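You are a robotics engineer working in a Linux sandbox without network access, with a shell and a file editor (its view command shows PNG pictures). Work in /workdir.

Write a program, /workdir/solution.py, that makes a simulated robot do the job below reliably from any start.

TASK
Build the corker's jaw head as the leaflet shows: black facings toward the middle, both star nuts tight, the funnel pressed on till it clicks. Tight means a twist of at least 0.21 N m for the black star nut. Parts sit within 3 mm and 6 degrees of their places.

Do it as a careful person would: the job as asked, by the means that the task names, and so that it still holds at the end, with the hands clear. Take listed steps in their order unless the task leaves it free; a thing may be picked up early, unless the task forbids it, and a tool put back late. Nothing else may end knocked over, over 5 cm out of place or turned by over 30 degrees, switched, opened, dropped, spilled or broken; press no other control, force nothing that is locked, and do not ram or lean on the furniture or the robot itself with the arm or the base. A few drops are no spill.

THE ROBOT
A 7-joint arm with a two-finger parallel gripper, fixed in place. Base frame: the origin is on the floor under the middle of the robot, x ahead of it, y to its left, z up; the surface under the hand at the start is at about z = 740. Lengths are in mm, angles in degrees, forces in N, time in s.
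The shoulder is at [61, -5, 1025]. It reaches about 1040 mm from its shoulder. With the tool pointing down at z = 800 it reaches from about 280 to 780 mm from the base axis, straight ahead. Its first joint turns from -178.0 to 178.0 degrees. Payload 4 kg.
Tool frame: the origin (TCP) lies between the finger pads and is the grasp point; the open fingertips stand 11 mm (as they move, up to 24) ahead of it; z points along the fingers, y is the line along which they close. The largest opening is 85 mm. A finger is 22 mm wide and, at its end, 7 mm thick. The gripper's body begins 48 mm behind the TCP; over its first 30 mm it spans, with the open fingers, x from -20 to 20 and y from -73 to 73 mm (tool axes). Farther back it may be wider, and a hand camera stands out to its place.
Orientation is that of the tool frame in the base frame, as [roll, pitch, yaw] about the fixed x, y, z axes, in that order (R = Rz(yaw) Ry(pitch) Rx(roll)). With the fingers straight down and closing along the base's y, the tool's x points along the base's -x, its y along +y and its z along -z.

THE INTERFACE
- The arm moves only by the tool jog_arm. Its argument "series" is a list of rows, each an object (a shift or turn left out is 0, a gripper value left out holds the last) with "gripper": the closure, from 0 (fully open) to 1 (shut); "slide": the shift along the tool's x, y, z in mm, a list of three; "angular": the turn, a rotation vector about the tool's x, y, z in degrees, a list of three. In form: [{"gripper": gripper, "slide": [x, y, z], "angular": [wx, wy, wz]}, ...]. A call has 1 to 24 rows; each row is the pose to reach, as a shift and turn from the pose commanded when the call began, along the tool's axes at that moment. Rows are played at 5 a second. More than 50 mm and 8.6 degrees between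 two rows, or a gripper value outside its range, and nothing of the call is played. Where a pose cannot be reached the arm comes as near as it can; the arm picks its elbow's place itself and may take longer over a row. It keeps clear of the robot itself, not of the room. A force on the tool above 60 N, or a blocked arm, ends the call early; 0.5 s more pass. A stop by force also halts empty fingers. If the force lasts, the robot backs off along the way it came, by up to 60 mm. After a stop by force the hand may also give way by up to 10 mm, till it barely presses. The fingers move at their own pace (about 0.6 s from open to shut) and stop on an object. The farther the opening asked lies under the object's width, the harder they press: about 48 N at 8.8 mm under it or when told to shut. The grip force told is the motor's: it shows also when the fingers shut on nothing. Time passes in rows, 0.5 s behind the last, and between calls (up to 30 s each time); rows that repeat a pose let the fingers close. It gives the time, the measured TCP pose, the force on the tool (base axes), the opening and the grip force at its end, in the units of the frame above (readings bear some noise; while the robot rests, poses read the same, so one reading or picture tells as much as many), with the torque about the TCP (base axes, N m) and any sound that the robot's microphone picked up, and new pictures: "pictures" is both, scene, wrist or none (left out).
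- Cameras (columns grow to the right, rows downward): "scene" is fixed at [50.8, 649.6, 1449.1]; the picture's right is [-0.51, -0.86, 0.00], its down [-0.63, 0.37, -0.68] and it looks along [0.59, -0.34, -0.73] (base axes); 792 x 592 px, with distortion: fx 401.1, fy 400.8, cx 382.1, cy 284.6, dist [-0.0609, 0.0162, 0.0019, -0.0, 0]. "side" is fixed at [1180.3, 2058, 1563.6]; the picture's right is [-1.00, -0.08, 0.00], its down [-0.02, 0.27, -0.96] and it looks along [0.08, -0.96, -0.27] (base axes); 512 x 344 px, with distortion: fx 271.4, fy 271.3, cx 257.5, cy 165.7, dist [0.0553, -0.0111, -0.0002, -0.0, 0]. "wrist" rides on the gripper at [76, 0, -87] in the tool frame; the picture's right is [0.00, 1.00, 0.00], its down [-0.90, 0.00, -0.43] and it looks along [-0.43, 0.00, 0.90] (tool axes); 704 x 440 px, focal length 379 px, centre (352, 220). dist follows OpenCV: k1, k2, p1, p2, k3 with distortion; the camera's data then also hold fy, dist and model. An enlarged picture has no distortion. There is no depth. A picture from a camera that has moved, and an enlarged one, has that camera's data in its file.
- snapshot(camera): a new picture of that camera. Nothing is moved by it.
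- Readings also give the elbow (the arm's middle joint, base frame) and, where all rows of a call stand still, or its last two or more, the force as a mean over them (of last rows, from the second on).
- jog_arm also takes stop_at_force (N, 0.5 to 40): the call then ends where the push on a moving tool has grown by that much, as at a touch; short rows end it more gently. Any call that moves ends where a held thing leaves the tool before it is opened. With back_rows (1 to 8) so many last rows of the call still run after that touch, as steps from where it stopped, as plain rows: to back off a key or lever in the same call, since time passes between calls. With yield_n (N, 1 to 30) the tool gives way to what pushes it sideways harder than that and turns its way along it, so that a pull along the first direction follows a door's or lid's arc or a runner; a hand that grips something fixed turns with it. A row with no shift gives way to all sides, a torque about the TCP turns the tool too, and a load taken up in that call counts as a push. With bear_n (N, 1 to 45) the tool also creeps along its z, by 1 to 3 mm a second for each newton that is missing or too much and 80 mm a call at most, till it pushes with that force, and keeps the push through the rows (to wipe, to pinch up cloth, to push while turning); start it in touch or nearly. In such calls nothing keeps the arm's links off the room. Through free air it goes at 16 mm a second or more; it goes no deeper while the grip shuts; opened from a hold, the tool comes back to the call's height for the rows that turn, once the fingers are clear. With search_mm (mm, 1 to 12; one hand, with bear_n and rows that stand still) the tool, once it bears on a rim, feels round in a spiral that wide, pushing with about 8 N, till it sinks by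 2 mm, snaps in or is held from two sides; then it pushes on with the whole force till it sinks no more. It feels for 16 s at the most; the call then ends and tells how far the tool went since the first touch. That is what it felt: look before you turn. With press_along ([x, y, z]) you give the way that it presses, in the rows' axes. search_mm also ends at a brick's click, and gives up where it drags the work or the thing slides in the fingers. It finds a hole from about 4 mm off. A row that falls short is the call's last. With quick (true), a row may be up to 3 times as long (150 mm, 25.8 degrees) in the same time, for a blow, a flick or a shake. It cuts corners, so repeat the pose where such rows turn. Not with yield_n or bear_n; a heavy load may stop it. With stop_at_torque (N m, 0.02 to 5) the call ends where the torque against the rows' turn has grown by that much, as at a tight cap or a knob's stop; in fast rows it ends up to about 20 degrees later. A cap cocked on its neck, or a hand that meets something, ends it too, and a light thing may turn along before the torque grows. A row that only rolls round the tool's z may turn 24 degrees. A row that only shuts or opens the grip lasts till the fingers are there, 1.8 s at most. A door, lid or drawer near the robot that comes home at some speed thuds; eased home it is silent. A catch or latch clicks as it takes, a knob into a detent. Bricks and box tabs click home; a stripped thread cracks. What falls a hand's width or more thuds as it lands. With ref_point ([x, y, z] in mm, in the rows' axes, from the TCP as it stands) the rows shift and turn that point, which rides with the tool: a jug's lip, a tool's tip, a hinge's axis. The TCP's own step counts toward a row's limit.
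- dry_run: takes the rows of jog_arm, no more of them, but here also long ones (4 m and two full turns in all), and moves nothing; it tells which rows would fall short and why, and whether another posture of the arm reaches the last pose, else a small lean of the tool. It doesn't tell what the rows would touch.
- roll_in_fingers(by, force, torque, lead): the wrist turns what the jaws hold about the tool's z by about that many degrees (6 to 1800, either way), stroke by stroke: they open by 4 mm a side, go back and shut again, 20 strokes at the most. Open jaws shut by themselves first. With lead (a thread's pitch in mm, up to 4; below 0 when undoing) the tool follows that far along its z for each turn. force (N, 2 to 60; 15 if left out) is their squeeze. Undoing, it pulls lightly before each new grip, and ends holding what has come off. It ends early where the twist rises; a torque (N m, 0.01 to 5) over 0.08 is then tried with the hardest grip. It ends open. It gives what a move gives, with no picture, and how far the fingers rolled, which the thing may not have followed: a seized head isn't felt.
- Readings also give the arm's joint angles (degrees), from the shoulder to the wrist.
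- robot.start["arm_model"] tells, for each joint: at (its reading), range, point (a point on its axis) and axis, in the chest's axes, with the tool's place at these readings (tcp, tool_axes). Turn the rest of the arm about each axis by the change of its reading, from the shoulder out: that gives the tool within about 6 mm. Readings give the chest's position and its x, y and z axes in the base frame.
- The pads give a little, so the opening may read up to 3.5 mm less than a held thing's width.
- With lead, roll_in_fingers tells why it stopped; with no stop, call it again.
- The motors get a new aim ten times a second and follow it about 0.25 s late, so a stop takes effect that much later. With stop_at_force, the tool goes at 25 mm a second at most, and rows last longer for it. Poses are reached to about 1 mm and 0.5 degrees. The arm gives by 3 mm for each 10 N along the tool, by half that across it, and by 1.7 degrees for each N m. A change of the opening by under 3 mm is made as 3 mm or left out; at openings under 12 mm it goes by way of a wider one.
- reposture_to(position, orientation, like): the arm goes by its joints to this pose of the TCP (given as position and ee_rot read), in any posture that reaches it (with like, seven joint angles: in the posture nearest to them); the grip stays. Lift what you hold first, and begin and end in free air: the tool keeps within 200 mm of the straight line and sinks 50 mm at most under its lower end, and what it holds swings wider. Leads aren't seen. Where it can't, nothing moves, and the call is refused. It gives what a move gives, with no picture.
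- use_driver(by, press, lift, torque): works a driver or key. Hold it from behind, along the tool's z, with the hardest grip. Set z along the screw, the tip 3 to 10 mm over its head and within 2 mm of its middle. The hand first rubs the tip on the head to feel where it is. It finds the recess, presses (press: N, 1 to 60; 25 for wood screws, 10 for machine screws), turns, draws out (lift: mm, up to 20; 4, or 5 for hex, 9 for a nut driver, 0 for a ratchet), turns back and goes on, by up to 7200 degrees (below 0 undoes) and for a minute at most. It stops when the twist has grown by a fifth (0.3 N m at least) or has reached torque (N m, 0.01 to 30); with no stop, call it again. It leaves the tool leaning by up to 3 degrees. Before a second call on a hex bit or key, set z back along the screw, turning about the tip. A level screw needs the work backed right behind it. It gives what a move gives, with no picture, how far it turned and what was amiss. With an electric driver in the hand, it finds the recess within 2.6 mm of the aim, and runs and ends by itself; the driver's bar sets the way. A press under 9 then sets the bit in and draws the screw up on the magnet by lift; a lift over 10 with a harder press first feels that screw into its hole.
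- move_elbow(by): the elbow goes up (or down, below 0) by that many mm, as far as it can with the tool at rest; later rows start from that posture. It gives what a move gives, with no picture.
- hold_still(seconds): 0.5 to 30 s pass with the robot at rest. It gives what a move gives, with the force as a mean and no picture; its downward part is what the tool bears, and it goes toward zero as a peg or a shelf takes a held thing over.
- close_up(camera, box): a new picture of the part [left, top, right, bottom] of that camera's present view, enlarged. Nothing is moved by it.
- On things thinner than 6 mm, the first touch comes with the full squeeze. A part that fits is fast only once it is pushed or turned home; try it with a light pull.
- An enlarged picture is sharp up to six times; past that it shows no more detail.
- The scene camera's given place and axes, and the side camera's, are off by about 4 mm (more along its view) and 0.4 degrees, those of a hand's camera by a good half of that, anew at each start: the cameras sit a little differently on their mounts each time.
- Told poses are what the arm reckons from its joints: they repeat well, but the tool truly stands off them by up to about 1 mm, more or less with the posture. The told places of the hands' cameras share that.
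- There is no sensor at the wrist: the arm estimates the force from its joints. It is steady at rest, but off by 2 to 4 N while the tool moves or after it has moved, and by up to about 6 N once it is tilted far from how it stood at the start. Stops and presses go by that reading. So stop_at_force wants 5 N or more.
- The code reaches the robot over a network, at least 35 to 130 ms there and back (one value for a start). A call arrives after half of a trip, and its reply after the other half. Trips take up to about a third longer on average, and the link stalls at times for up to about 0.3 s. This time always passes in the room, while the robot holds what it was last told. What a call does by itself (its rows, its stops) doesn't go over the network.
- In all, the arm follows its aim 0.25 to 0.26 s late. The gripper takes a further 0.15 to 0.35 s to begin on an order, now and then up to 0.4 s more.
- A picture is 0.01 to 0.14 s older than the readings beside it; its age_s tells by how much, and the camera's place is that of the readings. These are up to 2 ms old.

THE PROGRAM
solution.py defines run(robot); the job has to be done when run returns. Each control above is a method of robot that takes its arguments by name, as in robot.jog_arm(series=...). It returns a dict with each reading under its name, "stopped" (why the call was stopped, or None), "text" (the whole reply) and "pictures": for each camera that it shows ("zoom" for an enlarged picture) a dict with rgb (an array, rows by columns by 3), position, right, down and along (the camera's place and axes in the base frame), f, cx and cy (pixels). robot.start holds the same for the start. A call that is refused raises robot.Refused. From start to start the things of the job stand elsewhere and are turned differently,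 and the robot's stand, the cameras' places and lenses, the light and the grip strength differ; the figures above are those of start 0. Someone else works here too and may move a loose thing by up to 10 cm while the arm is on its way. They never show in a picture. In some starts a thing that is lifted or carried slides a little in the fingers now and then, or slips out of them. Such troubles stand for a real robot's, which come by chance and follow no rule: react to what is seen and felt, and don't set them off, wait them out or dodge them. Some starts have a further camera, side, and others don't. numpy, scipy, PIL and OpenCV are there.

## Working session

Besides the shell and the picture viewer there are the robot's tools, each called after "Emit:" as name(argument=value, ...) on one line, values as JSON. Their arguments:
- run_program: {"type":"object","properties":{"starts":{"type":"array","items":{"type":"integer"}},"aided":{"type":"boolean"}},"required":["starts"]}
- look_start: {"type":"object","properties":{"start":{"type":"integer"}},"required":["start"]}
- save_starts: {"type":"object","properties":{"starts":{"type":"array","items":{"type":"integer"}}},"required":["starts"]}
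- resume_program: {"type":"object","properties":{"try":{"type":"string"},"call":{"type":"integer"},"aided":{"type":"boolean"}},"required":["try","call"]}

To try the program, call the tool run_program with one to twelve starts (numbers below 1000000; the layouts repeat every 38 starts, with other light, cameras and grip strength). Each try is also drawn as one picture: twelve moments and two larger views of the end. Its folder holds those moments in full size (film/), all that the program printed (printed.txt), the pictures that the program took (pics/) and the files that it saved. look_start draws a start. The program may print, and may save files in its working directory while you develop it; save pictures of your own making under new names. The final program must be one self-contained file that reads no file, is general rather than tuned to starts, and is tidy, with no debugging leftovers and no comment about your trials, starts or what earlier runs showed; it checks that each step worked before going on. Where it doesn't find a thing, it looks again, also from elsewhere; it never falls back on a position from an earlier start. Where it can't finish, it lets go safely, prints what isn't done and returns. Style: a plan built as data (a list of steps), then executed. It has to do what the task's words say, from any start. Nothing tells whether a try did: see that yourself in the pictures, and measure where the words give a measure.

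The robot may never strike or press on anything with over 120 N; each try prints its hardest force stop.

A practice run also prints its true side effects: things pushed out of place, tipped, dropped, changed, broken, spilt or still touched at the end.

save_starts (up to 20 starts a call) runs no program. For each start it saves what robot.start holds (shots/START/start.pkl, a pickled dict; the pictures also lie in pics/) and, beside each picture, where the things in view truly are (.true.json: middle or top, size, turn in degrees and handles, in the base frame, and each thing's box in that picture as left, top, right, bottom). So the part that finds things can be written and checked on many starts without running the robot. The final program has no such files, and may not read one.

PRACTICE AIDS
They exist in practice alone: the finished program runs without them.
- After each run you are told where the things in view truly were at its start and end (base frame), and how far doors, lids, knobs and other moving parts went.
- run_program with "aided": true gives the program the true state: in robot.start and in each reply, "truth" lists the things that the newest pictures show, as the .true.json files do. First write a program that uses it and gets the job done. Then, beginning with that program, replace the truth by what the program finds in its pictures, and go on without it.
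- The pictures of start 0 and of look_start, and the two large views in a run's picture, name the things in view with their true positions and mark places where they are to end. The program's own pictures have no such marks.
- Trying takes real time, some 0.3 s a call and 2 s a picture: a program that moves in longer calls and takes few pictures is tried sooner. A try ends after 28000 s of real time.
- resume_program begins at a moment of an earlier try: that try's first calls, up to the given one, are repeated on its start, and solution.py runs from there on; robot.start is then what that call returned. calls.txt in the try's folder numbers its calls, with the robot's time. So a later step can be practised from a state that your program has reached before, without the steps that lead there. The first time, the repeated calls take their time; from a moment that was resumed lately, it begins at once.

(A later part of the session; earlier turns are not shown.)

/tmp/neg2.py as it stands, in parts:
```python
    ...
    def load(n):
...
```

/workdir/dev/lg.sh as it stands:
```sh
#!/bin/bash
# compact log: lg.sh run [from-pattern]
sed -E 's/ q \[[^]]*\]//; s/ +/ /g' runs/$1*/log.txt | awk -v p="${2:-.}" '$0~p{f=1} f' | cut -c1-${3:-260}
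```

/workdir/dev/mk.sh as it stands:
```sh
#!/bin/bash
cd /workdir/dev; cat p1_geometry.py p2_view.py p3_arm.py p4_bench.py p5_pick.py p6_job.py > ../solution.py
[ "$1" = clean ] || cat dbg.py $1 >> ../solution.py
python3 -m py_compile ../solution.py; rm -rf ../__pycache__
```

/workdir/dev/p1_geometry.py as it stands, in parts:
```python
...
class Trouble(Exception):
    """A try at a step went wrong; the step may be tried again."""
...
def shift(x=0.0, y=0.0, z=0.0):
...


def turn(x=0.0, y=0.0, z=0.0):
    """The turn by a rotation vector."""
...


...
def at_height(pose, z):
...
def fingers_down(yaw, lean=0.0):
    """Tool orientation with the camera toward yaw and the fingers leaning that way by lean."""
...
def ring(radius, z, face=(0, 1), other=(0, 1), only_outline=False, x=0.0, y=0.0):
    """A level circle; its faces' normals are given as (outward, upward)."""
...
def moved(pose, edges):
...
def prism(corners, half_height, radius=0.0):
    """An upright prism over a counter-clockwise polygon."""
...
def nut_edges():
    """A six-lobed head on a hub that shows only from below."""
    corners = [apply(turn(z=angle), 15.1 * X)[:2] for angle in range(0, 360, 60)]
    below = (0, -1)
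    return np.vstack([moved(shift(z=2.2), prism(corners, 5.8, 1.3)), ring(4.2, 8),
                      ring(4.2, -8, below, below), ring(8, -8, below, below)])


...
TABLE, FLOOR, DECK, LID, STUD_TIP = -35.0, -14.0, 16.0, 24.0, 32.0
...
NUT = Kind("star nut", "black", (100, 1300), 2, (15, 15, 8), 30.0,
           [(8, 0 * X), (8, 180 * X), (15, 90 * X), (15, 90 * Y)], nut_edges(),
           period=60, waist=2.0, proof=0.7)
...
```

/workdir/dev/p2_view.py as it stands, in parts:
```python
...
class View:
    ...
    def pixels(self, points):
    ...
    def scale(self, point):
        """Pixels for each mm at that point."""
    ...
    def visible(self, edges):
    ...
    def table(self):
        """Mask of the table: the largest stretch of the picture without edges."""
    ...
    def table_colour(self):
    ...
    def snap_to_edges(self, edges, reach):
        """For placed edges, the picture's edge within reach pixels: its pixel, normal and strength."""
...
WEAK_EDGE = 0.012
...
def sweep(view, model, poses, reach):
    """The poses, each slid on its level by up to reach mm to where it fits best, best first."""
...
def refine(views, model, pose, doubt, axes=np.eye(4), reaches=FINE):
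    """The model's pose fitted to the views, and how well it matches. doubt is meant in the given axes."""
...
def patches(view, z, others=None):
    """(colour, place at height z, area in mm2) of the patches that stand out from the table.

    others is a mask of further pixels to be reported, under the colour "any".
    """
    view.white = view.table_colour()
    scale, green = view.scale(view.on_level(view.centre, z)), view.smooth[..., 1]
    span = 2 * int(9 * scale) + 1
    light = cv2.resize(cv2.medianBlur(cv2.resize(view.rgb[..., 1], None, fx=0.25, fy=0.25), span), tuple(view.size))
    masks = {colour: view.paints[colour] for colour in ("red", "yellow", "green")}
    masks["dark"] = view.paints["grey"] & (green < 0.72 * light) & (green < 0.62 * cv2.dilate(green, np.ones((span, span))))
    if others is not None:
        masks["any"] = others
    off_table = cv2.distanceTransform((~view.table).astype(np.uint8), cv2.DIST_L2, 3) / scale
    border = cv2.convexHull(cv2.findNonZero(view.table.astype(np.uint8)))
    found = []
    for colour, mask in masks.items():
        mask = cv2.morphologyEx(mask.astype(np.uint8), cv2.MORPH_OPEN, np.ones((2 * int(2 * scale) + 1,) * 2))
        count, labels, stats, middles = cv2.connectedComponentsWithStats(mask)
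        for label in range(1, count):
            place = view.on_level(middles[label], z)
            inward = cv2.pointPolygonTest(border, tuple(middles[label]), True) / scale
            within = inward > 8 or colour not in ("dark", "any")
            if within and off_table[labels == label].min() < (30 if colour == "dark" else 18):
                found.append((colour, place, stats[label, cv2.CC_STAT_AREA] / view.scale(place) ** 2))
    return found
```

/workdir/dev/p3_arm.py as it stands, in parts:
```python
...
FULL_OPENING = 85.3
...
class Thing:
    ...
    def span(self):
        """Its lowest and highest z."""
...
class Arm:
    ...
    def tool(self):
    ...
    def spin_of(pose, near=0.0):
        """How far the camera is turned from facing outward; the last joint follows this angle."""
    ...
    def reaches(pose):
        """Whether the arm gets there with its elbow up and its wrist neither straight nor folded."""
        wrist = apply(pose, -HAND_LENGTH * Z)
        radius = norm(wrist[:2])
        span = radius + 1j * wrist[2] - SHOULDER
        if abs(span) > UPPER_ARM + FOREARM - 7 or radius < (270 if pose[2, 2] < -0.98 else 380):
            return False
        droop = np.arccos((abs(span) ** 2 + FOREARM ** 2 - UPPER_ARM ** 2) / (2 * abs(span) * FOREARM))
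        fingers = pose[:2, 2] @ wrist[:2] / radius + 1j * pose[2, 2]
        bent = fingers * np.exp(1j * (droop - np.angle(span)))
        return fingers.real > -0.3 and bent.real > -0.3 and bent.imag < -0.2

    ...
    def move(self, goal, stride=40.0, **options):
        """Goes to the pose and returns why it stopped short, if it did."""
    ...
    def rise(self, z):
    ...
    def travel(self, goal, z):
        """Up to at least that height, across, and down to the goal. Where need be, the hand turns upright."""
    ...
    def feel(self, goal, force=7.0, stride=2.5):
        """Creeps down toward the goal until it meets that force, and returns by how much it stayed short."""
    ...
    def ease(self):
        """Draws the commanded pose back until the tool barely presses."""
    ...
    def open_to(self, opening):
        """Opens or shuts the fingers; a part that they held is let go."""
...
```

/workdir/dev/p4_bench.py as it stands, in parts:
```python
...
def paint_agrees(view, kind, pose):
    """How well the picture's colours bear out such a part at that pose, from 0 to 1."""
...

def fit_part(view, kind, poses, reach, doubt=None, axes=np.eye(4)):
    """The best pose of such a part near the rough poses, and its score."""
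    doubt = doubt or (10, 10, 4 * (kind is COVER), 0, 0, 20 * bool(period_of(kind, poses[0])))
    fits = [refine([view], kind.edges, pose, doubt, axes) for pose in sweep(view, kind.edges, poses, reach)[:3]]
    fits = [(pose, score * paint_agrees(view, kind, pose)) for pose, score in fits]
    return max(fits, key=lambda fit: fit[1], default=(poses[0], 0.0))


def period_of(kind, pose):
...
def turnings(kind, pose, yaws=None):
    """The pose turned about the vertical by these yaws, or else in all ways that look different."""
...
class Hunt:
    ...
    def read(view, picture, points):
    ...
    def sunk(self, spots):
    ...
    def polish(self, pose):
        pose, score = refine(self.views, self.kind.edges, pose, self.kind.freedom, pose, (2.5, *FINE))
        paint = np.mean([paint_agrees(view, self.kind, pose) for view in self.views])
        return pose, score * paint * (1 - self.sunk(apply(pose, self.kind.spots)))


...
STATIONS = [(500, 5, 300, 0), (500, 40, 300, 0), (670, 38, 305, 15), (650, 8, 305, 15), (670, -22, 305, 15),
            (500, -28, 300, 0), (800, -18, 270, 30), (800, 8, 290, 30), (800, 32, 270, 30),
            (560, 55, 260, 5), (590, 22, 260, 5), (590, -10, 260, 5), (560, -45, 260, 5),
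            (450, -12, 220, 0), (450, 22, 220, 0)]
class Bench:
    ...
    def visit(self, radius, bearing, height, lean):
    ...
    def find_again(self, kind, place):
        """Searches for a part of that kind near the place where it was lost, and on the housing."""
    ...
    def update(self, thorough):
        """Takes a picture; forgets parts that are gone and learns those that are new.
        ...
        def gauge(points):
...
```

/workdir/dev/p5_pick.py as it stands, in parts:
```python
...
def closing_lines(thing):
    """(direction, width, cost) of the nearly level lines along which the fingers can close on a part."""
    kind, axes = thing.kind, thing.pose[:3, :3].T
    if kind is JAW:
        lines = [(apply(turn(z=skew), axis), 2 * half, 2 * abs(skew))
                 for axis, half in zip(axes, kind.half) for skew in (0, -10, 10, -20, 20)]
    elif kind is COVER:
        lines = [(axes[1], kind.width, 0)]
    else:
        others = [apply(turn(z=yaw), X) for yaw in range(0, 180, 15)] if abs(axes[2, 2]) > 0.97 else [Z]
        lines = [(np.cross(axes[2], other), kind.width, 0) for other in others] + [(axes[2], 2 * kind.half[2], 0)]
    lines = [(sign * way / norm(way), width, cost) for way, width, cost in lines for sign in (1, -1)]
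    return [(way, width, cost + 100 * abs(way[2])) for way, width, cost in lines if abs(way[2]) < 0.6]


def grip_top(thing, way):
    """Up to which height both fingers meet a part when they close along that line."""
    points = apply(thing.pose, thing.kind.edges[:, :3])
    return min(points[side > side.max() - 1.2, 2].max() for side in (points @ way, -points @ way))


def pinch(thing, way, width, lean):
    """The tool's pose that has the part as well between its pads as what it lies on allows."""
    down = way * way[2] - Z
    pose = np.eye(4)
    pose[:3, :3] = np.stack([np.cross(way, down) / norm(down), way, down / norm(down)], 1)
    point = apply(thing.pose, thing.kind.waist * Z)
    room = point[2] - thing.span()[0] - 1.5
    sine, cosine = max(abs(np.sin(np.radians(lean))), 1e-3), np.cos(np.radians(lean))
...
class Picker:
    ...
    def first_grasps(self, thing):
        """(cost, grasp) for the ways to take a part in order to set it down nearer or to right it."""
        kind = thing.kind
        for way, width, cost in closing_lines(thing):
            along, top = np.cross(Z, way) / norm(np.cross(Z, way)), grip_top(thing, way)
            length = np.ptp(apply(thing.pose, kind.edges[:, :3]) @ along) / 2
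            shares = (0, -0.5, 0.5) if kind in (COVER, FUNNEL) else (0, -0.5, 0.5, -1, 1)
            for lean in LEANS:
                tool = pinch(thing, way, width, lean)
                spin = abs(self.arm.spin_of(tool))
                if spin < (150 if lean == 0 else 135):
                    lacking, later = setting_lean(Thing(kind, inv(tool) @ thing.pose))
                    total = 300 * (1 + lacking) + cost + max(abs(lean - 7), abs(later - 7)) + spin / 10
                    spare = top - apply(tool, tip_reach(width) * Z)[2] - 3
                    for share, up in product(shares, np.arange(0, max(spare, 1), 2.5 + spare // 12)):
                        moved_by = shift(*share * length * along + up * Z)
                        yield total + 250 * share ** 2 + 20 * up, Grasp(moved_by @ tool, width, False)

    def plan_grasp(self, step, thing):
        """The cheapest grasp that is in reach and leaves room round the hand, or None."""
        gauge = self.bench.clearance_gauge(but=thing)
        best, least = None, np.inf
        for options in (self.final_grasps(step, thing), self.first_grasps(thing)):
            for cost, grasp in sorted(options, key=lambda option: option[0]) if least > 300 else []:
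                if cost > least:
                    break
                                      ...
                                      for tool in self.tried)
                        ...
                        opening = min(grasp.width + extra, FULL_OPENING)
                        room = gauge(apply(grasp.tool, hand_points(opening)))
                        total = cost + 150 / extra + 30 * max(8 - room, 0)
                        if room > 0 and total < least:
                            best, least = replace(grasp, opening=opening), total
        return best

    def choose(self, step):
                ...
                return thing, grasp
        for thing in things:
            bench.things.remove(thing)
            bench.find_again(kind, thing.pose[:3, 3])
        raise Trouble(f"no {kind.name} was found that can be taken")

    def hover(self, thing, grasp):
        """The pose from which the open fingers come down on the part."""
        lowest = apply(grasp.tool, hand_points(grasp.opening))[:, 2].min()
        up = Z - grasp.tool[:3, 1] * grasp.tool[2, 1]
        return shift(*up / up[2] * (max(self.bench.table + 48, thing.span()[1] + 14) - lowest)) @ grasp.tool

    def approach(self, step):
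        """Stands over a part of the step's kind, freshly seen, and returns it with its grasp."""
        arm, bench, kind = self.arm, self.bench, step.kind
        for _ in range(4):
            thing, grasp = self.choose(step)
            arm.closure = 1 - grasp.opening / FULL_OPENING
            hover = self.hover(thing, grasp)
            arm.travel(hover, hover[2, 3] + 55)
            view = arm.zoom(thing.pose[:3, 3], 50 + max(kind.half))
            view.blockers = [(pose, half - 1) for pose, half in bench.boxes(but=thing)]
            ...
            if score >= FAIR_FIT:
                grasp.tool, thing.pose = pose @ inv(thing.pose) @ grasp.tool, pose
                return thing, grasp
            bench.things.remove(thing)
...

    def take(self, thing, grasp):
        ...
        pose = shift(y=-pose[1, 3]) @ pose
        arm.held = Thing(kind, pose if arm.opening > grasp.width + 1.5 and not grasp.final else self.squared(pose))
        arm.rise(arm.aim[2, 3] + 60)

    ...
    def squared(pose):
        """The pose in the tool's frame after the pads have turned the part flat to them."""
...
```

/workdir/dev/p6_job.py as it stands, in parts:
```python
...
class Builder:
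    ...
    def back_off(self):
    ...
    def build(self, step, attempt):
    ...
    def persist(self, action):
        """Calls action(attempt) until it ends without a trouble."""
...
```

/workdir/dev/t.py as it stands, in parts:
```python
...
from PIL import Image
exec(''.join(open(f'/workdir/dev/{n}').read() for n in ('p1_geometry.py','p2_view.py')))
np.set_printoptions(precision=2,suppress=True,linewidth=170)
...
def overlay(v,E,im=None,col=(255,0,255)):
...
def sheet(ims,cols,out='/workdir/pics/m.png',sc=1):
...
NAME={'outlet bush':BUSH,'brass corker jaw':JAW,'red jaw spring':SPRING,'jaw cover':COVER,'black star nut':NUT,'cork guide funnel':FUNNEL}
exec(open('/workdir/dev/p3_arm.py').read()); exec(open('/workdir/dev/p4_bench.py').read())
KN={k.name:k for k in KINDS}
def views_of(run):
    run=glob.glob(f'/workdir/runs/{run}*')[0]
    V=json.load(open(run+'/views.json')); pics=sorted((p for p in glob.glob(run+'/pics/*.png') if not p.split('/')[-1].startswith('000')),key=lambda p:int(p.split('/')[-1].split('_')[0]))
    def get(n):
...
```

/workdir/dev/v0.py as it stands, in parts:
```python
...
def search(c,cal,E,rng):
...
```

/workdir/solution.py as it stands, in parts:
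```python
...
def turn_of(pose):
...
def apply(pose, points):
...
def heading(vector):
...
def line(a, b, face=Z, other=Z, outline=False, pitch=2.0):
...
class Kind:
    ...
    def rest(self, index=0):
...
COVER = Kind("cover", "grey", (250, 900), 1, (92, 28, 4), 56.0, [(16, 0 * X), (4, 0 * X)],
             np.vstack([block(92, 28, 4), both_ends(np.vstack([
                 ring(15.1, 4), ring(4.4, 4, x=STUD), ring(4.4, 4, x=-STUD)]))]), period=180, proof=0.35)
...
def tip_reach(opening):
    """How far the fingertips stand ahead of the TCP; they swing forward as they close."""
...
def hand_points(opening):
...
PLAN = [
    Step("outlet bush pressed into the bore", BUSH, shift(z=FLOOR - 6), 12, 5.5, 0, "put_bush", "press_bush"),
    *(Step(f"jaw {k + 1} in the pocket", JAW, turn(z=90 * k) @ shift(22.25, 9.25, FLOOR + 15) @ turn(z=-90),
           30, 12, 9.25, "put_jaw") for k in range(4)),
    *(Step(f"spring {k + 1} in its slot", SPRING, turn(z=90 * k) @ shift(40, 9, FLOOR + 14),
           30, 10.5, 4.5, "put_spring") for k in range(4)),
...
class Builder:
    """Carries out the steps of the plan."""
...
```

View /workdir/pics/m.png

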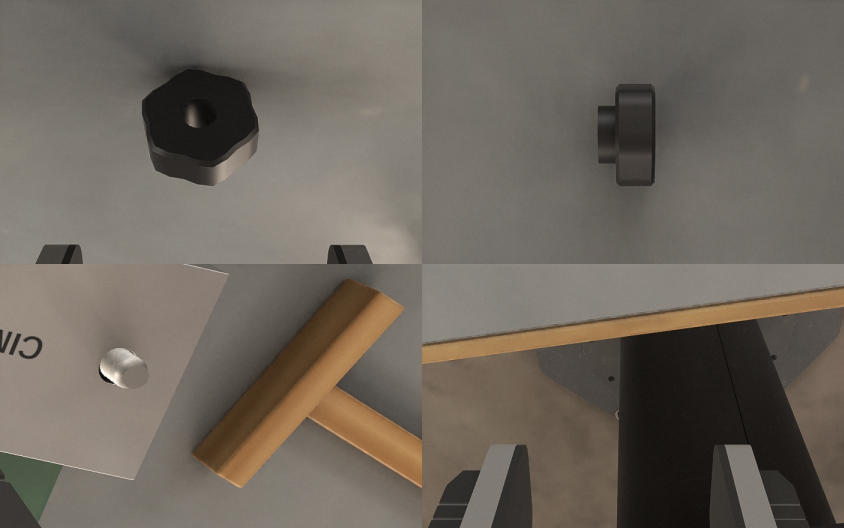

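```bash
cd /workdir; python3 - <<'E'
exec(open('/workdir/dev/t.py').read())
c=views_of('028_start78')
v=c(512); print(v.white, v.table_colour(), v.tool[:3,3])
im=v.rgb.copy(); im[v.table]=im[v.table]*0.6+np.array([0,90,0])
P=shift(658.3,263.2,755.2)@turn(z=-68.2)@turn(y=90)
ims=[im]
for n in (380,385):
    w=c(n); p,s=refine([w],NUT.edges,P,(5,5,0,0,0,10)); print(s,paint_agrees(w,NUT,p)); ims.append(overlay(w,moved(p,NUT.edges)))
ims.append(c(455).rgb)
sheet(ims,2,sc=0.8)
E
```

```text
[97.18 93.15 87.42] [106.2  102.18  96.5 ] [ 500.1   -0.2 1039.3]
0.57923627 1.0
0.5109274 1.0
```

View /workdir/pics/m.png

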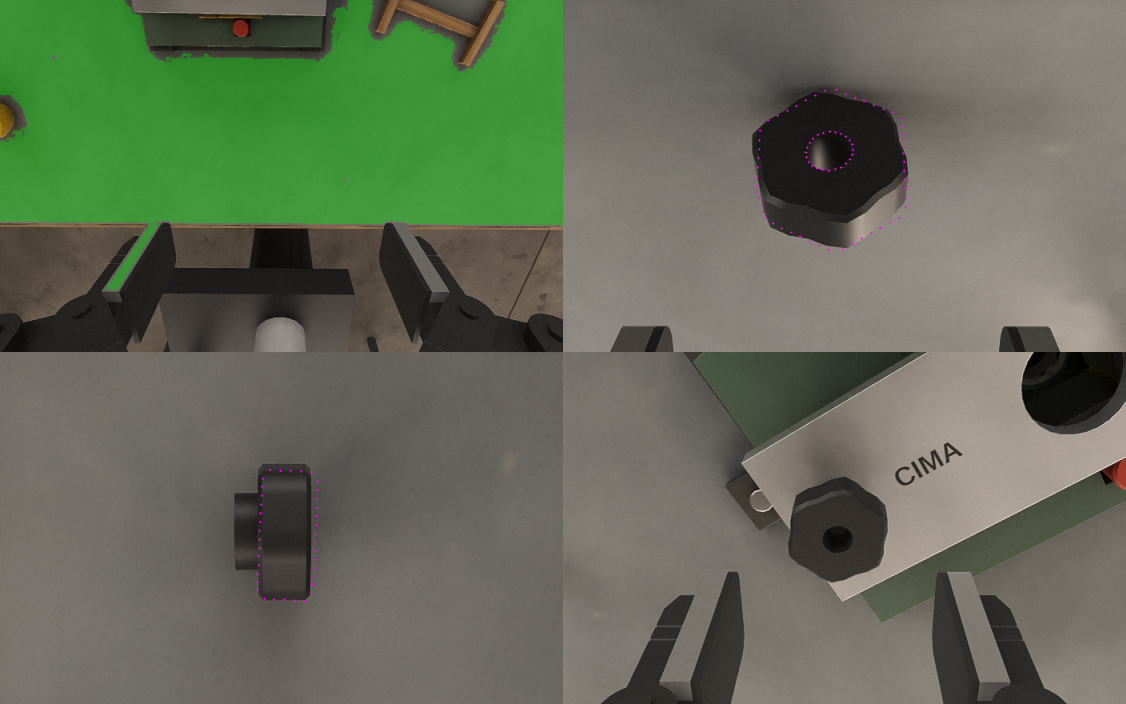

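```bash
cd /workdir/dev; cp -r /workdir/dev /workdir/dev_bak28; cat > ed.py <<'E'
def sub(f,a,b):
    f='/workdir/dev/'+f; s=open(f).read(); assert s.count(a)==1,(f,a,s.count(a)); open(f,'w').write(s.replace(a,b))
E
python3 - <<'E'
from ed import sub
sub('p2_view.py','''    border = cv2.convexHull(cv2.findNonZero(view.table.astype(np.uint8)))
''','''    broad = cv2.morphologyEx(view.table.astype(np.uint8), cv2.MORPH_OPEN, np.ones((25, 25)))
    border = cv2.convexHull(cv2.findNonZero(broad if broad.any() else view.table.astype(np.uint8)))
''')
sub('p4_bench.py','''def fit_part(view, kind, poses, reach, doubt=None, axes=np.eye(4)):
    """The best pose of such a part near the rough poses, and its score."""
    doubt = doubt or (10, 10, 4 * (kind is COVER), 0, 0, 20 * bool(period_of(kind, poses[0])))
    fits = [refine([view], kind.edges, pose, doubt, axes) for pose in sweep(view, kind.edges, poses, reach)[:3]]
''','''def fit_part(view, kind, poses, reach, doubt=None, axes=None):
    """The best pose of such a part near the rough poses, and its score. Without doubt and axes it rests level."""
    rolls = kind is NUT and abs(poses[0][2, 2]) < 0.5
    doubt = doubt or (10, 10, 4 * (kind is COVER), 30 * rolls, 0, 20 * bool(period_of(kind, poses[0])))
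    fits = [refine([view], kind.edges, pose, doubt, turn(z=heading(pose[:, 2])) if axes is None else axes)
            for pose in sweep(view, kind.edges, poses, reach)[:3]]
''')
sub('p4_bench.py','(1 - self.sunk(apply(pose, self.kind.spots)))','(1 - 2 * self.sunk(apply(pose, self.kind.spots)))')
sub('p5_pick.py','''                grasp.tool, thing.pose = pose @ inv(thing.pose) @ grasp.tool, pose
''','''                turned = turn_of(pose @ inv(thing.pose)) * (1 if thing.views else Z)
                grasp.tool = shift(*pose[:3, 3]) @ turn(*turned) @ shift(*-thing.pose[:3, 3]) @ grasp.tool
                thing.pose = pose
''')
sub('p3_arm.py','return fingers.real > -0.3 and bent.real','return bent.real')
# skewed holds of the cover
sub('p5_pick.py','''        lines = [(axes[1], kind.width, 0)]
''','''        ways = {skew: turn(x=skew)[:3, 1] for skew in range(-30, 31, 10)}
        lines = [(way @ axes, 2 * abs(way) @ kind.half, 3 * abs(skew)) for skew, way in ways.items()]
''')
sub('p5_pick.py','''def grip_top(thing, way):
    """Up to which height both fingers meet a part when they close along that line."""
    points = apply(thing.pose, thing.kind.edges[:, :3])
    return min(points[side > side.max() - 1.2, 2].max() for side in (points @ way, -points @ way))


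def pinch(thing, way, width, lean):
    """The tool's pose that has the part as well between its pads as what it lies on allows."""
    down = way * way[2] - Z
    pose = np.eye(4)
    pose[:3, :3] = np.stack([np.cross(way, down) / norm(down), way, down / norm(down)], 1)
    point = apply(thing.pose, thing.kind.waist * Z)
    room''','''def grip_depth(thing, way, down):
    """How far in the direction down both fingers have to come to meet a part when they close along that way."""
    points = apply(thing.pose, thing.kind.edges[:, :3])
    return max((points[side > side.max() - 1.2] @ down).min() for side in (points @ way, -points @ way))


def pinch(thing, way, down, width, lean):
    """The tool's pose that has the part as well between its pads as what it lies on allows."""
    pose = np.eye(4)
    pose[:3, :3] = np.stack([np.cross(way, down), way, down], 1)
    point = apply(thing.pose, thing.kind.waist * Z)
    point += down * max(grip_depth(thing, way, down) - point @ down, 0)
    room''')
sub('p5_pick.py','''            along, top = np.cross(Z, way) / norm(np.cross(Z, way)), grip_top(thing, way)
            length = np.ptp(apply(thing.pose, kind.edges[:, :3]) @ along) / 2
''','''            along = np.cross(Z, way) / norm(np.cross(Z, way))
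            down = np.cross(along, way)
            depth = grip_depth(thing, way, down)
            length = np.ptp(apply(thing.pose, kind.edges[:, :3]) @ along) / 2
''')
sub('p5_pick.py','tool = pinch(thing, way, width, lean)','tool = pinch(thing, way, down, width, lean)')
sub('p5_pick.py','spare = top - apply(tool, tip_reach(width) * Z)[2] - 3','spare = apply(tool, tip_reach(width) * Z) @ down - depth - 3')
sub('p5_pick.py','shift(*share * length * along + up * Z)','shift(*share * length * along - up * down)')
sub('p5_pick.py','''                        room = gauge(apply(grasp.tool, hand_points(opening)))
                        total = cost + 150 / extra + 30 * max(8 - room, 0)
                        if room > 0 and total < least:
''','''                        hand = apply(grasp.tool, hand_points(opening))
                        room = gauge(hand)
                        total = cost + 150 / extra + 30 * max(8 - room, 0)
                        if room > 0 and hand[:, 2].min() > self.bench.table and total < least:
''')
sub('p5_pick.py','''        arm.held = Thing(kind, pose if arm.opening > grasp.width + 1.5 and not grasp.final else self.squared(pose))
''','''        skewed = not grasp.final and (kind is COVER or arm.opening > grasp.width + 1.5)
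        arm.held = Thing(kind, pose if skewed else self.squared(pose))
''')
E
./mk.sh; cd ..; python3 - <<'E'
exec(open('/workdir/dev/t.py').read())
c=views_of('028_start78')
print(np.cross(np.cross(Z,Y),Y))
for n in (377,380,385):
    w=c(n); print(n,[round(float(fit_part(w,NUT,turnings(NUT,shift(659,263,740.2)@NUT.rest(i)),15)[1]),2) for i in range(4)])
print([(c_,p.round(),int(a)) for c_,p,a in patches(c(512),755) if c_=='dark'])
E
cat > /tmp/cov2.py <<'E'
import sys,time,pickle,glob
exec(open('/workdir/solution.py').read().split('# =======================')[0])
np.set_printoptions(precision=2,suppress=True)
class R: start={'position':[525,-138,1022],'ee_rot':[180,0,180],'width':85,'joint angles':[0]*7}
for f,h in (('028_start82/hunt388',(619.5,100.5)),('028_start80/hunt316',(570,0))):
    pose=pickle.load(open(f'/workdir/runs/{f}.pkl','rb'))['result'][0]
    b=Builder(R); bench=b.bench; bench.bare[:]=True; bench.housing=shift(*h,775); bench.built=PLAN[:9]
    t=Thing(COVER,pose); bench.things=[t]; t0=time.time(); g=b.picker.plan_grasp(PLAN[9],t); print(f,pose[:3,2],time.time()-t0,g and (g.tool[:3],g.width,g.opening,(inv(g.tool)@pose)[:3,2:]))
E
python3 /tmp/cov2.py
```

```text
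[ 0.  0. -1.]
377 [0.27, 0.23, 0.67, 0.6]
380 [0.5, 0.42, 0.93, 0.91]
385 [0.31, 0.25, 0.7, 0.62]
[('dark', array([ 595., -109.,  755.]), 134), ('dark', array([ 594., -219.,  755.]), 185), ('dark', array([ 596., -126.,  755.]), 13), ('dark', array([560.,  39., 755.]), 924), ('dark', array([ 563., -207.,  755.]), 163)]
028_start82/hunt388 [ 0.47 -0.01  0.88] 0.19103026390075684 (array([[  0.02,   0.99,  -0.14, 623.24],
       [  1.  ,  -0.01,   0.09, 100.69],
       [  0.09,  -0.14,  -0.99, 816.86]]), np.float64(55.358947910616216), np.float64(77.35894791061622), array([[ 0.08,  0.49],
       [ 0.34,  0.  ],
       [-0.94,  9.15]]))
028_start80/hunt316 [ 0.74 -0.33  0.59] 0.452434778213501 None
```

```bash
cd /workdir; python3 - <<'E'
exec(open('/workdir/dev/t.py').read())
c=views_of('028_start78'); ims=[]
for n in (377,385):
    w=c(n); p,s=fit_part(w,NUT,turnings(NUT,shift(659,263,740.2)@NUT.rest(2)),15); E=moved(p,NUT.edges); E=E[w.visible(E)]
    slack=max(0.9,0.4*w.scale(p[:3,3])); f,_,st=w.snap_to_edges(E,slack+1); ok=(norm(f-w.pixels(E[:,:3]),axis=1)<slack)*np.clip(st/WEAK_EDGE-1,0,1)
    u=w.pixels(p[:3,3]).astype(int); im=cv2.resize(np.clip(w.rgb[u[1]-130:u[1]+130,u[0]-130:u[0]+130]*1.8,0,255).astype(np.uint8),None,fx=2,fy=2)
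    for q,o in zip(w.pixels(E[:,:3]),ok): cv2.circle(im,tuple(np.rint(2*(q-u+130)).astype(int)),2,(0,255,0) if o>.5 else (255,0,0),-1)
    ims.append(im); print(s,len(E))
sheet(ims,2,sc=0.9)
E
```

```text
0.67463505 52
0.6958953 52
```

View /workdir/pics/m.png

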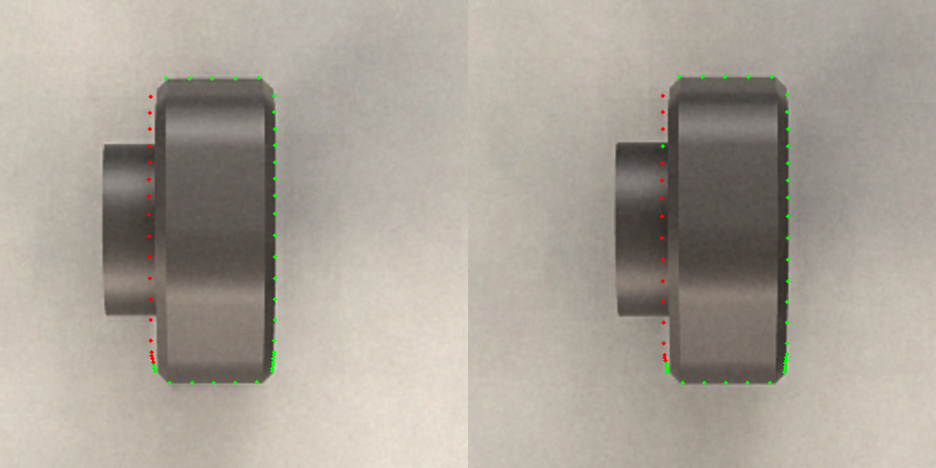

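```bash
cd /workdir/dev; python3 - <<'E'
from ed import sub
sub('p1_geometry.py','''    """A six-lobed head on a hub that shows only from below."""''','''    """A six-lobed head on a hub that shows only from below or from the side."""''')
sub('p1_geometry.py','''moved(shift(z=2.2), prism(corners, 5.8, 1.3)), ring(4.2, 8),
                      ring(4.2, -8, below, below), ring(8, -8, below, below)])''','''moved(shift(z=2.5), prism(corners, 5.5, 1.3)), ring(4.2, 8),
                      ring(4.2, -8, below, below), ring(8.3, -8, below, (0.6, -0.8))])''')
sub('p5_pick.py','''        for thing in things:
            bench.things.remove(thing)
            bench.find_again(kind, thing.pose[:3, 3])
        raise Trouble(f"no {kind.name} was found that can be taken")
''','''        for thing in things:
            bench.things.remove(thing)
            leans = kind is COVER and thing.pose[2, 2] < 0.9 and thing.span()[0] < bench.table + 6
            bench.find_again(kind, self.drag(thing) if leans else thing.pose[:3, 3])
        raise Trouble(f"no {kind.name} was found that can be taken")

    def drag(self, cover):
        """Hooks the fingertips into the hole of a leaning cover, pulls it off its prop and returns where to."""
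        arm, table = self.arm, self.bench.table
        away = cover.pose[:3, 2] * [1, 1, 0] / norm(cover.pose[:2, 2])
        hole = apply(cover.pose, cover.kind.half[2] * Z)
        tools = [shift(*hole + 3 * away + tip_reach(0) * Z) @ fingers_down(heading(away) + side) for side in (90, -90)]
        tool = min(tools, key=lambda tool: abs(arm.spin_of(tool)))
        arm.open_to(0)
        arm.travel(shift(z=35) @ tool, table + 150)
        arm.feel(at_height(tool, table + tip_reach(0) + 4), 5)
        arm.move(at_height(shift(*70 * away) @ arm.aim, table + tip_reach(0) + 6), 4, stop_at_force=20)
        arm.rise(table + 125)
        return hole + 60 * away
''')
E
./mk.sh; cd ..; python3 - <<'E'
exec(open('/workdir/dev/t.py').read())
c=views_of('028_start78')
for n in (377,380,385):
    w=c(n); print(n,[round(float(fit_part(w,NUT,turnings(NUT,shift(659,263,740.2)@NUT.rest(i)),15)[1]),2) for i in range(4)])
import re
for run in ('027_start46','027_start48','027_start49','027_start51','027_start52','027_start53'):
    g=views_of(run); out=[]
    for n,p,s in re.findall(r'fit v(\d+) star nut \[([^\]]*)\] (\S+)',open(f'runs/{run}/log.txt').read()):
        p=np.array(p.split(),float)
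        if float(s)>0.6: out.append((s,round(float(fit_part(g(int(n)),NUT,turnings(NUT,shift(*p[:3])@turn(z=p[3])@turn(x=p[4])),15)[1]),2)))
    print(run,out)
E
grep -n "304\b" runs/028_start80/calls.txt | head -3; grep -n "^ *375\b" runs/028_start82/calls.txt | head -3; grep -n "^ *346\b" runs/028_start78/calls.txt
```

```text
377 [0.28, 0.3, 0.96, 0.96]
380 [0.55, 0.51, 0.96, 0.92]
385 [0.31, 0.26, 0.97, 0.91]
027_start46 [('0.98', 0.99), ('0.91', 0.91), ('0.99', 1.0), ('0.95', 0.95), ('1.0', 1.0), ('1.0', 1.0), ('0.73', 0.73), ('1.0', 0.88), ('0.86', 0.89), ('0.7', 0.97), ('0.67', 0.72), ('0.7', 0.73), ('0.78', 0.82), ('0.95', 0.97)]
027_start48 [('0.97', 0.97), ('0.97', 0.97), ('1.0', 1.0), ('1.0', 1.0)]
027_start49 [('0.95', 0.96), ('0.91', 0.92), ('1.0', 1.0), ('1.0', 1.0)]
027_start51 [('0.97', 0.99), ('0.97', 0.96), ('0.99', 1.0), ('0.99', 0.99)]
027_start52 [('0.95', 0.94), ('1.0', 1.0), ('1.0', 1.0), ('0.99', 0.99)]
027_start53 [('0.97', 0.96), ('0.99', 0.99), ('0.75', 0.7), ('0.66', 0.63), ('0.97', 0.97), ('1.0', 1.0)]
304:304 390.8 s jog_arm
375:375 528.1 s jog_arm
346:346 480.2 s jog_arm
```

```bash
cd /workdir/dev; ls; for f in x1.py x2.py; do echo "-- $f"; head -30 $f | cut -c1-200; done; grep -h calibrate ../runs/028_start8[02]/log.txt ../runs/028_start78/log.txt
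```

```text
chk.py
d1.py
d2.py
d3.py
dbg.py
e1.py
e2.py
e3.py
e4.py
e5.py
ed.py
ev.sh
lg.sh
lib0.py
m1.py
m2.py
mk.sh
mont.py
old
p1_geometry.py
p2_view.py
p3_arm.py
p4_bench.py
p5_pick.py
p6_job.py
t.py
tr.sh
v0.py
x1.py
x2.py
x3.py
x4.py
-- x1.py
def _run(robot):
    b=Builder(robot); arm,bench=b.arm,b.bench
    bench.find_housing(); bench.calibrate()
    base=bench.housing@shift(0,0,62)@fingers_down(0)
    arm.go(base); arm.open_to(60)
    C=shift(75.6,0,-86.3)@turn(y=-25.4)@turn(z=90)
    rng=np.random.default_rng(0)
    offs=[(0,0,0),(0.3,0,0),(0.6,0,0),(0.9,0,0),(1.2,0,0),(1.2,.4,0),(1.2,.8,0),(1.2,1.2,0),(1.2,1.2,-3),(1.2,1.2,-6),(0,0,-6),(0,0,-3),(0,0,-9),(0,0,-3),(0,0,-9),(0,0,-18),(0,0,-9),(5,5,0),(0,0,0)]
    for o in offs:
        arm.play([shift(*o)@base])
        v=arm.zoom(bench.housing[:3,3],110)
        h,s=_refine([v],HOUSING_EDGES,bench.housing,(3,3,0,0,0,1))
        tc=v.told@inv(C); true=bench.housing@inv(h)@tc
        L('X',o,'read',(arm.tool-arm.aim)[:3,3],'cam',(tc-arm.aim)[:3,3],'true',(true-arm.aim)[:2,3], turn_of(arm.tool@inv(arm.aim)), turn_of(tc@inv(arm.aim)))
-- x2.py
def _run(robot):
    arm=Arm(robot); arm.closure=1-44/85.3
    def ny(): return [t['yaw'] for t in arm.reading['truth'] if 'nut' in t['name'] and t['centre'][2]>790]
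    arm.go(shift(569.8,75.5,827)@fingers_down(90))
    arm.open_to(0)
    def twist(a):
        r=robot.jog_arm(series=[{'angular':[0,0,a]}]*3); arm.reading=r
        L('TW',a,round(heading(arm.tool[:,0]),1),ny(),r['ft_torque'][2],r['gripper_force'],'HEARD' if 'heard' in r['text'] else '')
    for a in [0]+[3]*25+[-3]*20+[3]*30: twist(a)
    arm.aim=arm.tool; arm.open_to(60); arm.rise(900)
  calibrate [570.2   0.2 775.4   0.1   0. ] [-1.19 -2.09 -3.41] [-0.36 -0.08 -0.07]
  calibrate [618.8 100.6 775.4  -0.3   0. ] [ 0.93 -2.66  1.18] [-0.21 -0.01  0.3 ]
  calibrate [619.8  49.6 775.2   0.    0. ] [ 1.48 -0.79 -3.95] [-0.31  0.04 -0.08]
```

```bash
cd /workdir/dev; cat > mkres.py <<'E'
"""mkres.py RUN:CALL ... -> x5.py, which resumes the step that was under way at that call (practice only)."""
import sys,re,json,glob,numpy as np
cases=[]
for a in sys.argv[1:]:
    run,call=a.split(':'); call=int(call); d=f'/workdir/runs/{run}'
    T=open(d+'/log.txt').read(); i=T.index(f'   . {call} '); line=T[i:T.index('\n',i)]
    pos=eval(re.findall(r'\[[^\]]*\]',line.split('} ')[-1])[0])
    h=[float(x) for x in re.search(r'calibrate \[([^\]]*)\]',T).group(1).split()]
    v=[v for v in json.load(open(d+'/views.json')) if v['n']<=call][-1]
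    step=re.findall(r'STEP (.*) \d+\n',T[:i])[-1]
    f=json.load(open(sorted(glob.glob(d+'/pics/00[1-9]_wrist.json'))[0]))
    cases.append(dict(pos=pos,h=h,mount=v['mount'],white=v['white'],step=step,f=[f['f'],f['cx'],f['cy']]))
open('/workdir/dev/x5.py','w').write(f'''
CASES={cases!r}
def _run(robot):
    c=min(CASES,key=lambda c:norm(np.subtract(c['pos'],robot.start['position'])))
    robot.start=dict(robot.start,pictures=dict(wrist=dict(rgb=np.zeros((440,704,3)),f=c['f'][0],cx=c['f'][1],cy=c['f'][2])))
    b=Builder(robot); arm,bench=b.arm,b.bench
    arm.mount,arm.white,arm.closure=np.array(c['mount']),np.array(c['white']),1-arm.opening/FULL_OPENING
    bench.housing=shift(*c['h'][:3])@turn(z=c['h'][3]); bench.table=c['h'][2]+TABLE
    k=[s.name for s in PLAN].index(c['step']); bench.built=PLAN[:k]; arm.let_go_at=np.array(c['pos'])-20*Z
    b.back_off()
    for st in STATIONS[:6]:
        bench.visit(*st); bench.update(False)
    bench.things=[t for t in bench.things if t.kind is not PLAN[k].kind or norm(t.pose[:2,3]-c['pos'][:2])>150]
    try: b.persist(lambda n: b.build(PLAN[k],n+1)); print('DONE')
    except GiveUp as e: print('GAVE UP',e)
''')
E
python3 mkres.py 028_start80:304 028_start82:375 028_start78:346; ./mk.sh x5.py
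```

```text
(no output)
```

Emit:
resume_program(try="028_start80", call=304, aided=true)

```text
start 80: the program ran to its end; ended at 875 s after 266 calls; force stops 0; side effects: none; picture: runs/029_start80/film.png
truly, at the start (base frame, mm): outlet bush middle [472.0, 123.0, 746.0], turned 127.0 degrees; brass corker jaw middle [391.0, 66.0, 755.0], turned 116.0 degrees; red jaw spring middle [463.0, -91.0, 754.0], turned -152.0 degrees; brass corker jaw middle [560.0, 223.0, 755.0], turned 8.0 degrees; red jaw spring middle [394.0, -334.0, 754.0], turned 142.0 degrees; brass corker jaw middle [402.0, -41.0, 755.0], turned 17.0 degrees; red jaw spring middle [542.0, -262.0, 754.0], turned -107.0 degrees; brass corker jaw middle [379.0, 230.0, 755.0], turned 101.0 degrees; red jaw spring middle [578.0, -326.0, 754.0], turned -27.0 degrees; jaw cover middle [669.0, -253.0, 756.0], turned -79.0 degrees; black star nut middle [522.0, -497.0, 748.0], turned -21.0 degrees; black star nut middle [550.0, -187.0, 748.0], turned -115.0 degrees; cork guide funnel middle [653.0, 191.0, 757.0], turned 103.0 degrees; jaw housing middle [570.0, 0.0, 776.0], turned -90.0 degrees; plate rest middle [669.0, -253.0, 746.0], turned -79.0 degrees; leaflet middle [880.0, -15.0, 873.0], turned -76.0 degrees
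truly, at the end (base frame, mm): outlet bush middle [570.0, 0.0, 755.0], turned 29.0 degrees; brass corker jaw middle [547.0, -10.0, 776.0], turned 89.0 degrees; red jaw spring middle [609.0, 8.0, 775.0], turned -137.0 degrees; brass corker jaw middle [579.0, -23.0, 776.0], turned 180.0 degrees; red jaw spring middle [561.0, 40.0, 775.0], turned 98.0 degrees; brass corker jaw middle [592.0, 9.0, 776.0], turned -90.0 degrees; red jaw spring middle [530.0, -10.0, 775.0], turned -77.0 degrees; brass corker jaw middle [560.0, 22.0, 776.0], turned -1.0 degrees; red jaw spring middle [579.0, -41.0, 775.0], turned 93.0 degrees; jaw cover middle [569.0, 0.0, 795.0], turned 90.0 degrees; black star nut middle [522.0, -497.0, 748.0], turned -21.0 degrees; black star nut middle [550.0, -187.0, 748.0], turned -115.0 degrees; cork guide funnel middle [653.0, 191.0, 757.0], turned 103.0 degrees; jaw housing middle [570.0, 0.0, 776.0], turned -90.0 degrees; plate rest middle [671.0, -257.0, 746.0], turned -79.0 degrees; leaflet middle [880.0, -15.0, 873.0], turned -76.0 degrees
59 no cover was found that can be taken
83 no cover was found that can be taken
DONE
```

Emit:
resume_program(try="028_start82", call=375, aided=true)

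```text
start 82: the program ran to its end; ended at 668 s after 86 calls; force stops 0; side effects: none; picture: runs/030_start82/film.png
truly, at the start (base frame, mm): outlet bush middle [353.0, 373.0, 746.0], turned 117.0 degrees; brass corker jaw middle [769.0, 108.0, 755.0], turned 60.0 degrees; red jaw spring middle [577.0, -293.0, 754.0], turned -20.0 degrees; brass corker jaw middle [764.0, 235.0, 755.0], turned -83.0 degrees; red jaw spring middle [606.0, 257.0, 754.0], turned -101.0 degrees; brass corker jaw middle [415.0, 315.0, 755.0], turned 16.0 degrees; red jaw spring middle [762.0, 32.0, 754.0], turned 147.0 degrees; brass corker jaw middle [746.0, 370.0, 755.0], turned 61.0 degrees; red jaw spring middle [509.0, 158.0, 754.0], turned 28.0 degrees; jaw cover middle [640.0, -178.0, 756.0], turned -90.0 degrees; black star nut middle [556.0, -159.0, 748.0], turned 124.0 degrees; black star nut middle [515.0, -56.0, 748.0], turned 84.0 degrees; cork guide funnel middle [445.0, 162.0, 757.0], turned 81.0 degrees; plate rest middle [640.0, -178.0, 746.0], turned -90.0 degrees; jaw housing middle [620.0, 100.0, 776.0], turned -90.0 degrees
truly, at the end (base frame, mm): outlet bush middle [620.0, 101.0, 755.0], turned 105.0 degrees; brass corker jaw middle [598.0, 91.0, 776.0], turned 90.0 degrees; brass corker jaw middle [610.0, 122.0, 776.0], turned 0.0 degrees; red jaw spring middle [580.0, 92.0, 775.0], turned -131.0 degrees; brass corker jaw middle [642.0, 110.0, 776.0], turned -90.0 degrees; brass corker jaw middle [629.0, 78.0, 776.0], turned -180.0 degrees; red jaw spring middle [660.0, 110.0, 775.0], turned 12.0 degrees; jaw cover middle [620.0, 101.0, 795.0], turned 91.0 degrees; black star nut middle [556.0, -159.0, 748.0], turned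 124.0 degrees; black star nut middle [515.0, -56.0, 748.0], turned 84.0 degrees; cork guide funnel middle [445.0, 162.0, 757.0], turned 81.0 degrees; jaw housing middle [620.0, 101.0, 776.0], turned -90.0 degrees; plate rest middle [640.0, -178.0, 746.0], turned -90.0 degrees; leaflet middle [969.0, 135.0, 873.0], turned -95.0 degrees
DONE
```

```bash
cd /workdir; dev/lg.sh 029_start80 "hunt" 175 | grep -E "hunt|TROUBLE|STEP|plan_gr|setting|force': (5|20)|fit v[0-9]+ cover.* 0\.[5-9]" | head -50; python3 - <<'E'
import json
V=json.load(open('/workdir/runs/029_start80/views.json')); last=None
for v in V:
    t=[x[1:] for x in v['truth'] if x[0] in('jaw cover',)]
    if t and t!=last: print(v['n'],t,[x[1:3] for x in v['truth'] if x[0]=='plate rest']); last=t
E
```

```text
 hunt cover v35 v37 v39 [637.5 -94.5 765.9 66.1 54. ] 0.64 13
 plan_grasp None
 . 43 jog_ 24 {'stop_at_force': 5} [643.5, -97.4, 782.8] [-179.8, -0.1, 66.2] F [-1.1, 0.2, 0.8] T -0.15 w 0.0 38.3 t 452 stopped in row 21: the force on the tool changed by a
 . 44 jog_ 18 {'stop_at_force': 20} [707.1, -125.1, 770.2] [-179.8, -0.2, 66.2] F [-1.1, 0.5, -0.8] T -0.1 w 0.0 38.1 t 456 
 hunt cover v55 v57 v59 [638.3 -94.3 766.1 65.8 53.8] 0.71 13
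TROUBLE 59 no cover was found that can be taken
STEP cover on the studs 2
 plan_grasp None
 . 64 jog_ 24 {'stop_at_force': 5} [644.2, -97.7, 782.9] [-180.0, 0.0, 66.0] F [-1.0, 0.4, -0.5] T -0.2 w 0.0 38.5 t 501 stopped in row 22: the force on the tool changed by as
 . 65 jog_ 18 {'stop_at_force': 20} [707.1, -124.9, 770.0] [-179.9, -0.1, 66.0] F [-1.3, 2.0, -0.8] T -0.17 w 0.0 39.0 t 505 
 fit v73 cover [ 656.1 -103.5 753.7 175.5 0. ] 0.74
 fit v73 cover [ 656. -103.5 753.1 176.6 0. ] 0.74
 fit v74 cover [ 655.6 -103.4 751.2 -108.6 0. ] 0.59
 hunt cover v79 v81 v83 [ 655.4 -102.3 753.8 71.4 15.5] 0.58 13
TROUBLE 83 no cover was found that can be taken
STEP cover on the studs 3
 plan_grasp G[ 643.9 -148.3 767.8 70. 163.7] w56.0 o78 False
 setting_place [ 682.5 -219.7 761.3 70.5 174.9]
 plan_grasp G[ 699. -174.6 761.5 70.6 180. ] w56.0 o78 True
 fit v108 cover [ 697.7 -174.4 754.7 70.9 0. ] 0.88
 fit v108 cover [ 697.4 -175.1 744.4 68.3 0. ] 0.75
 hunt cover v115 v117 v119 [ 697.8 -173.8 755.8 -110. 6.8] 0.56 13
 plan_grasp G[ 697.1 -174.9 770.4 70.2 174.9] w56.0 o78 False
 setting_place [ 697.6 -177.1 760.3 70.2 168.5]
 plan_grasp G[ 698.9 -174.4 761.5 -109.4 180. ] w56.0 o78 True
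 fit v142 cover [ 698.2 -174.5 754.8 70.6 0. ] 0.88
 fit v142 cover [ 697.9 -175.2 743.8 34.2 0. ] 0.76
 hunt cover v149 v151 v153 [ 698.5 -174. 756.2 -110.3 6.8] 0.56 13
 plan_grasp G[ 699.1 -171.5 770.6 -110.3 169.9] w56.0 o78 False
 setting_place [ 699.1 -173. 759. -110.3 176.8]
 plan_grasp G[ 699.2 -174.7 761.5 69.8 180. ] w56.0 o78 True
 fit v176 cover [ 698.4 -174.6 754.6 69.2 0. ] 0.88
 fit v176 cover [ 698.2 -175.4 743.4 34.1 0. ] 0.76
 hunt cover v183 v185 v187 [ 698.8 -173.9 755.9 -110.5 6.8] 0.55 13
 plan_grasp G[ 699.5 -171.4 770.3 69.5 170. ] w56.0 o78 False
 setting_place [ 699. -173.1 759. 69.5 177. ]
 plan_grasp G[ 698.5 -174.3 761.5 -110.7 180. ] w56.0 o78 True
 fit v210 cover [ 697.4 -174.8 754.4 68.4 0. ] 0.88
 fit v210 cover [ 697.1 -175.5 744.6 67.1 0. ] 0.76
 hunt cover v217 v219 v221 [ 698. -173.9 755.6 68.7 6.8] 0.58 13
 plan_grasp G[ 700. -168.1 768.8 -111.6 155. ] w56.0 o78 False
 fit v231 cover [ 713.7 -148.8 750.7 70.6 0. ] 0.93
 fit v231 cover [ 713.7 -148.8 750.1 70.5 0. ] 0.91
 fit v232 cover [ 712.3 -151. 749.3 70.2 0. ] 0.59
 hunt cover v241 v243 v245 [ 713.8 -148.5 753.8 70.2 5.1] 0.5 13
 plan_grasp G[ 714.1 -147. 770.4 70.2 174.9] w56.0 o78 True
5 [[637.0, -95.0, 765.0, -114.0, 54]] []
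49 [[638.0, -95.0, 765.0, -114.0, 54]] [[669.0, -253.0]]
70 [[655.0, -103.0, 752.0, -109.0, 17]] [[671.0, -257.0]]
102 [[698.0, -175.0, 754.0, -110.0, 6]] [[671.0, -257.0]]
170 [[699.0, -175.0, 754.0, -110.0, 6]] [[671.0, -257.0]]
204 [[698.0, -175.0, 754.0, -111.0, 6]] [[671.0, -257.0]]
225 [[714.0, -150.0, 752.0, -110.0, 5]] [[671.0, -257.0]]
257 [[571.0, 1.0, 817.0, 90.0, 1]] [[671.0, -257.0]]
266 [[569.0, 0.0, 795.0, 90.0, 0]] [[671.0, -257.0]]
```

```bash
cd /workdir/dev; python3 - <<'E'
from ed import sub
sub('p5_pick.py','''        arm.move(at_height(shift(*70 * away) @ arm.aim, table + tip_reach(0) + 6), 4, stop_at_force=20)
        arm.rise(table + 125)
        return hole + 60 * away
''','''        arm.move(shift(*45 * away) @ arm.aim, stride=2, bear_n=8)
        arm.ease()
        arm.rise(table + 125)
        return hole + 45 * away
''')
sub('mkres.py',"    b.back_off()\n","    b.back_off()\n    if c['rest']: bench.cover_rest=[(shift(*c['rest'][:2],bench.table+5)@turn(z=c['rest'][3]),np.array([64.,36,5]))]\n")
sub('mkres.py',"step=step,","step=step,rest=next(([*x[1:5]] for w in json.load(open(d+'/views.json')) for x in w['truth'] if x[0]=='plate rest'),None),")
E
python3 mkres.py 028_start80:304 028_start82:375 028_start78:346; ./mk.sh x5.py
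```

```text
(no output)
```

Emit:
resume_program(try="028_start80", call=304, aided=true)

```text
start 80: the program ran to its end; ended at 566 s after 96 calls; force stops 0; side effects: none; picture: runs/031_start80/film.png
truly, at the start (base frame, mm): outlet bush middle [472.0, 123.0, 746.0], turned 127.0 degrees; brass corker jaw middle [391.0, 66.0, 755.0], turned 116.0 degrees; red jaw spring middle [463.0, -91.0, 754.0], turned -152.0 degrees; brass corker jaw middle [560.0, 223.0, 755.0], turned 8.0 degrees; red jaw spring middle [394.0, -334.0, 754.0], turned 142.0 degrees; brass corker jaw middle [402.0, -41.0, 755.0], turned 17.0 degrees; red jaw spring middle [542.0, -262.0, 754.0], turned -107.0 degrees; brass corker jaw middle [379.0, 230.0, 755.0], turned 101.0 degrees; red jaw spring middle [578.0, -326.0, 754.0], turned -27.0 degrees; jaw cover middle [669.0, -253.0, 756.0], turned -79.0 degrees; black star nut middle [522.0, -497.0, 748.0], turned -21.0 degrees; black star nut middle [550.0, -187.0, 748.0], turned -115.0 degrees; cork guide funnel middle [653.0, 191.0, 757.0], turned 103.0 degrees; jaw housing middle [570.0, 0.0, 776.0], turned -90.0 degrees; plate rest middle [669.0, -253.0, 746.0], turned -79.0 degrees; leaflet middle [880.0, -15.0, 873.0], turned -76.0 degrees
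truly, at the end (base frame, mm): outlet bush middle [571.0, 0.0, 755.0], turned 29.0 degrees; brass corker jaw middle [548.0, -10.0, 776.0], turned 90.0 degrees; red jaw spring middle [610.0, 9.0, 775.0], turned -136.0 degrees; brass corker jaw middle [580.0, -23.0, 776.0], turned 180.0 degrees; red jaw spring middle [562.0, 40.0, 775.0], turned 98.0 degrees; brass corker jaw middle [592.0, 9.0, 776.0], turned -90.0 degrees; red jaw spring middle [530.0, -10.0, 775.0], turned -77.0 degrees; brass corker jaw middle [561.0, 22.0, 776.0], turned 0.0 degrees; jaw cover middle [570.0, -1.0, 795.0], turned 90.0 degrees; black star nut middle [522.0, -497.0, 748.0], turned -21.0 degrees; black star nut middle [550.0, -187.0, 748.0], turned -115.0 degrees; cork guide funnel middle [653.0, 191.0, 757.0], turned 103.0 degrees; jaw housing middle [570.0, 0.0, 776.0], turned -90.0 degrees; plate rest middle [672.0, -259.0, 746.0], turned -79.0 degrees; leaflet middle [880.0, -15.0, 873.0], turned -76.0 degrees
60 no cover was found that can be taken
DONE
```

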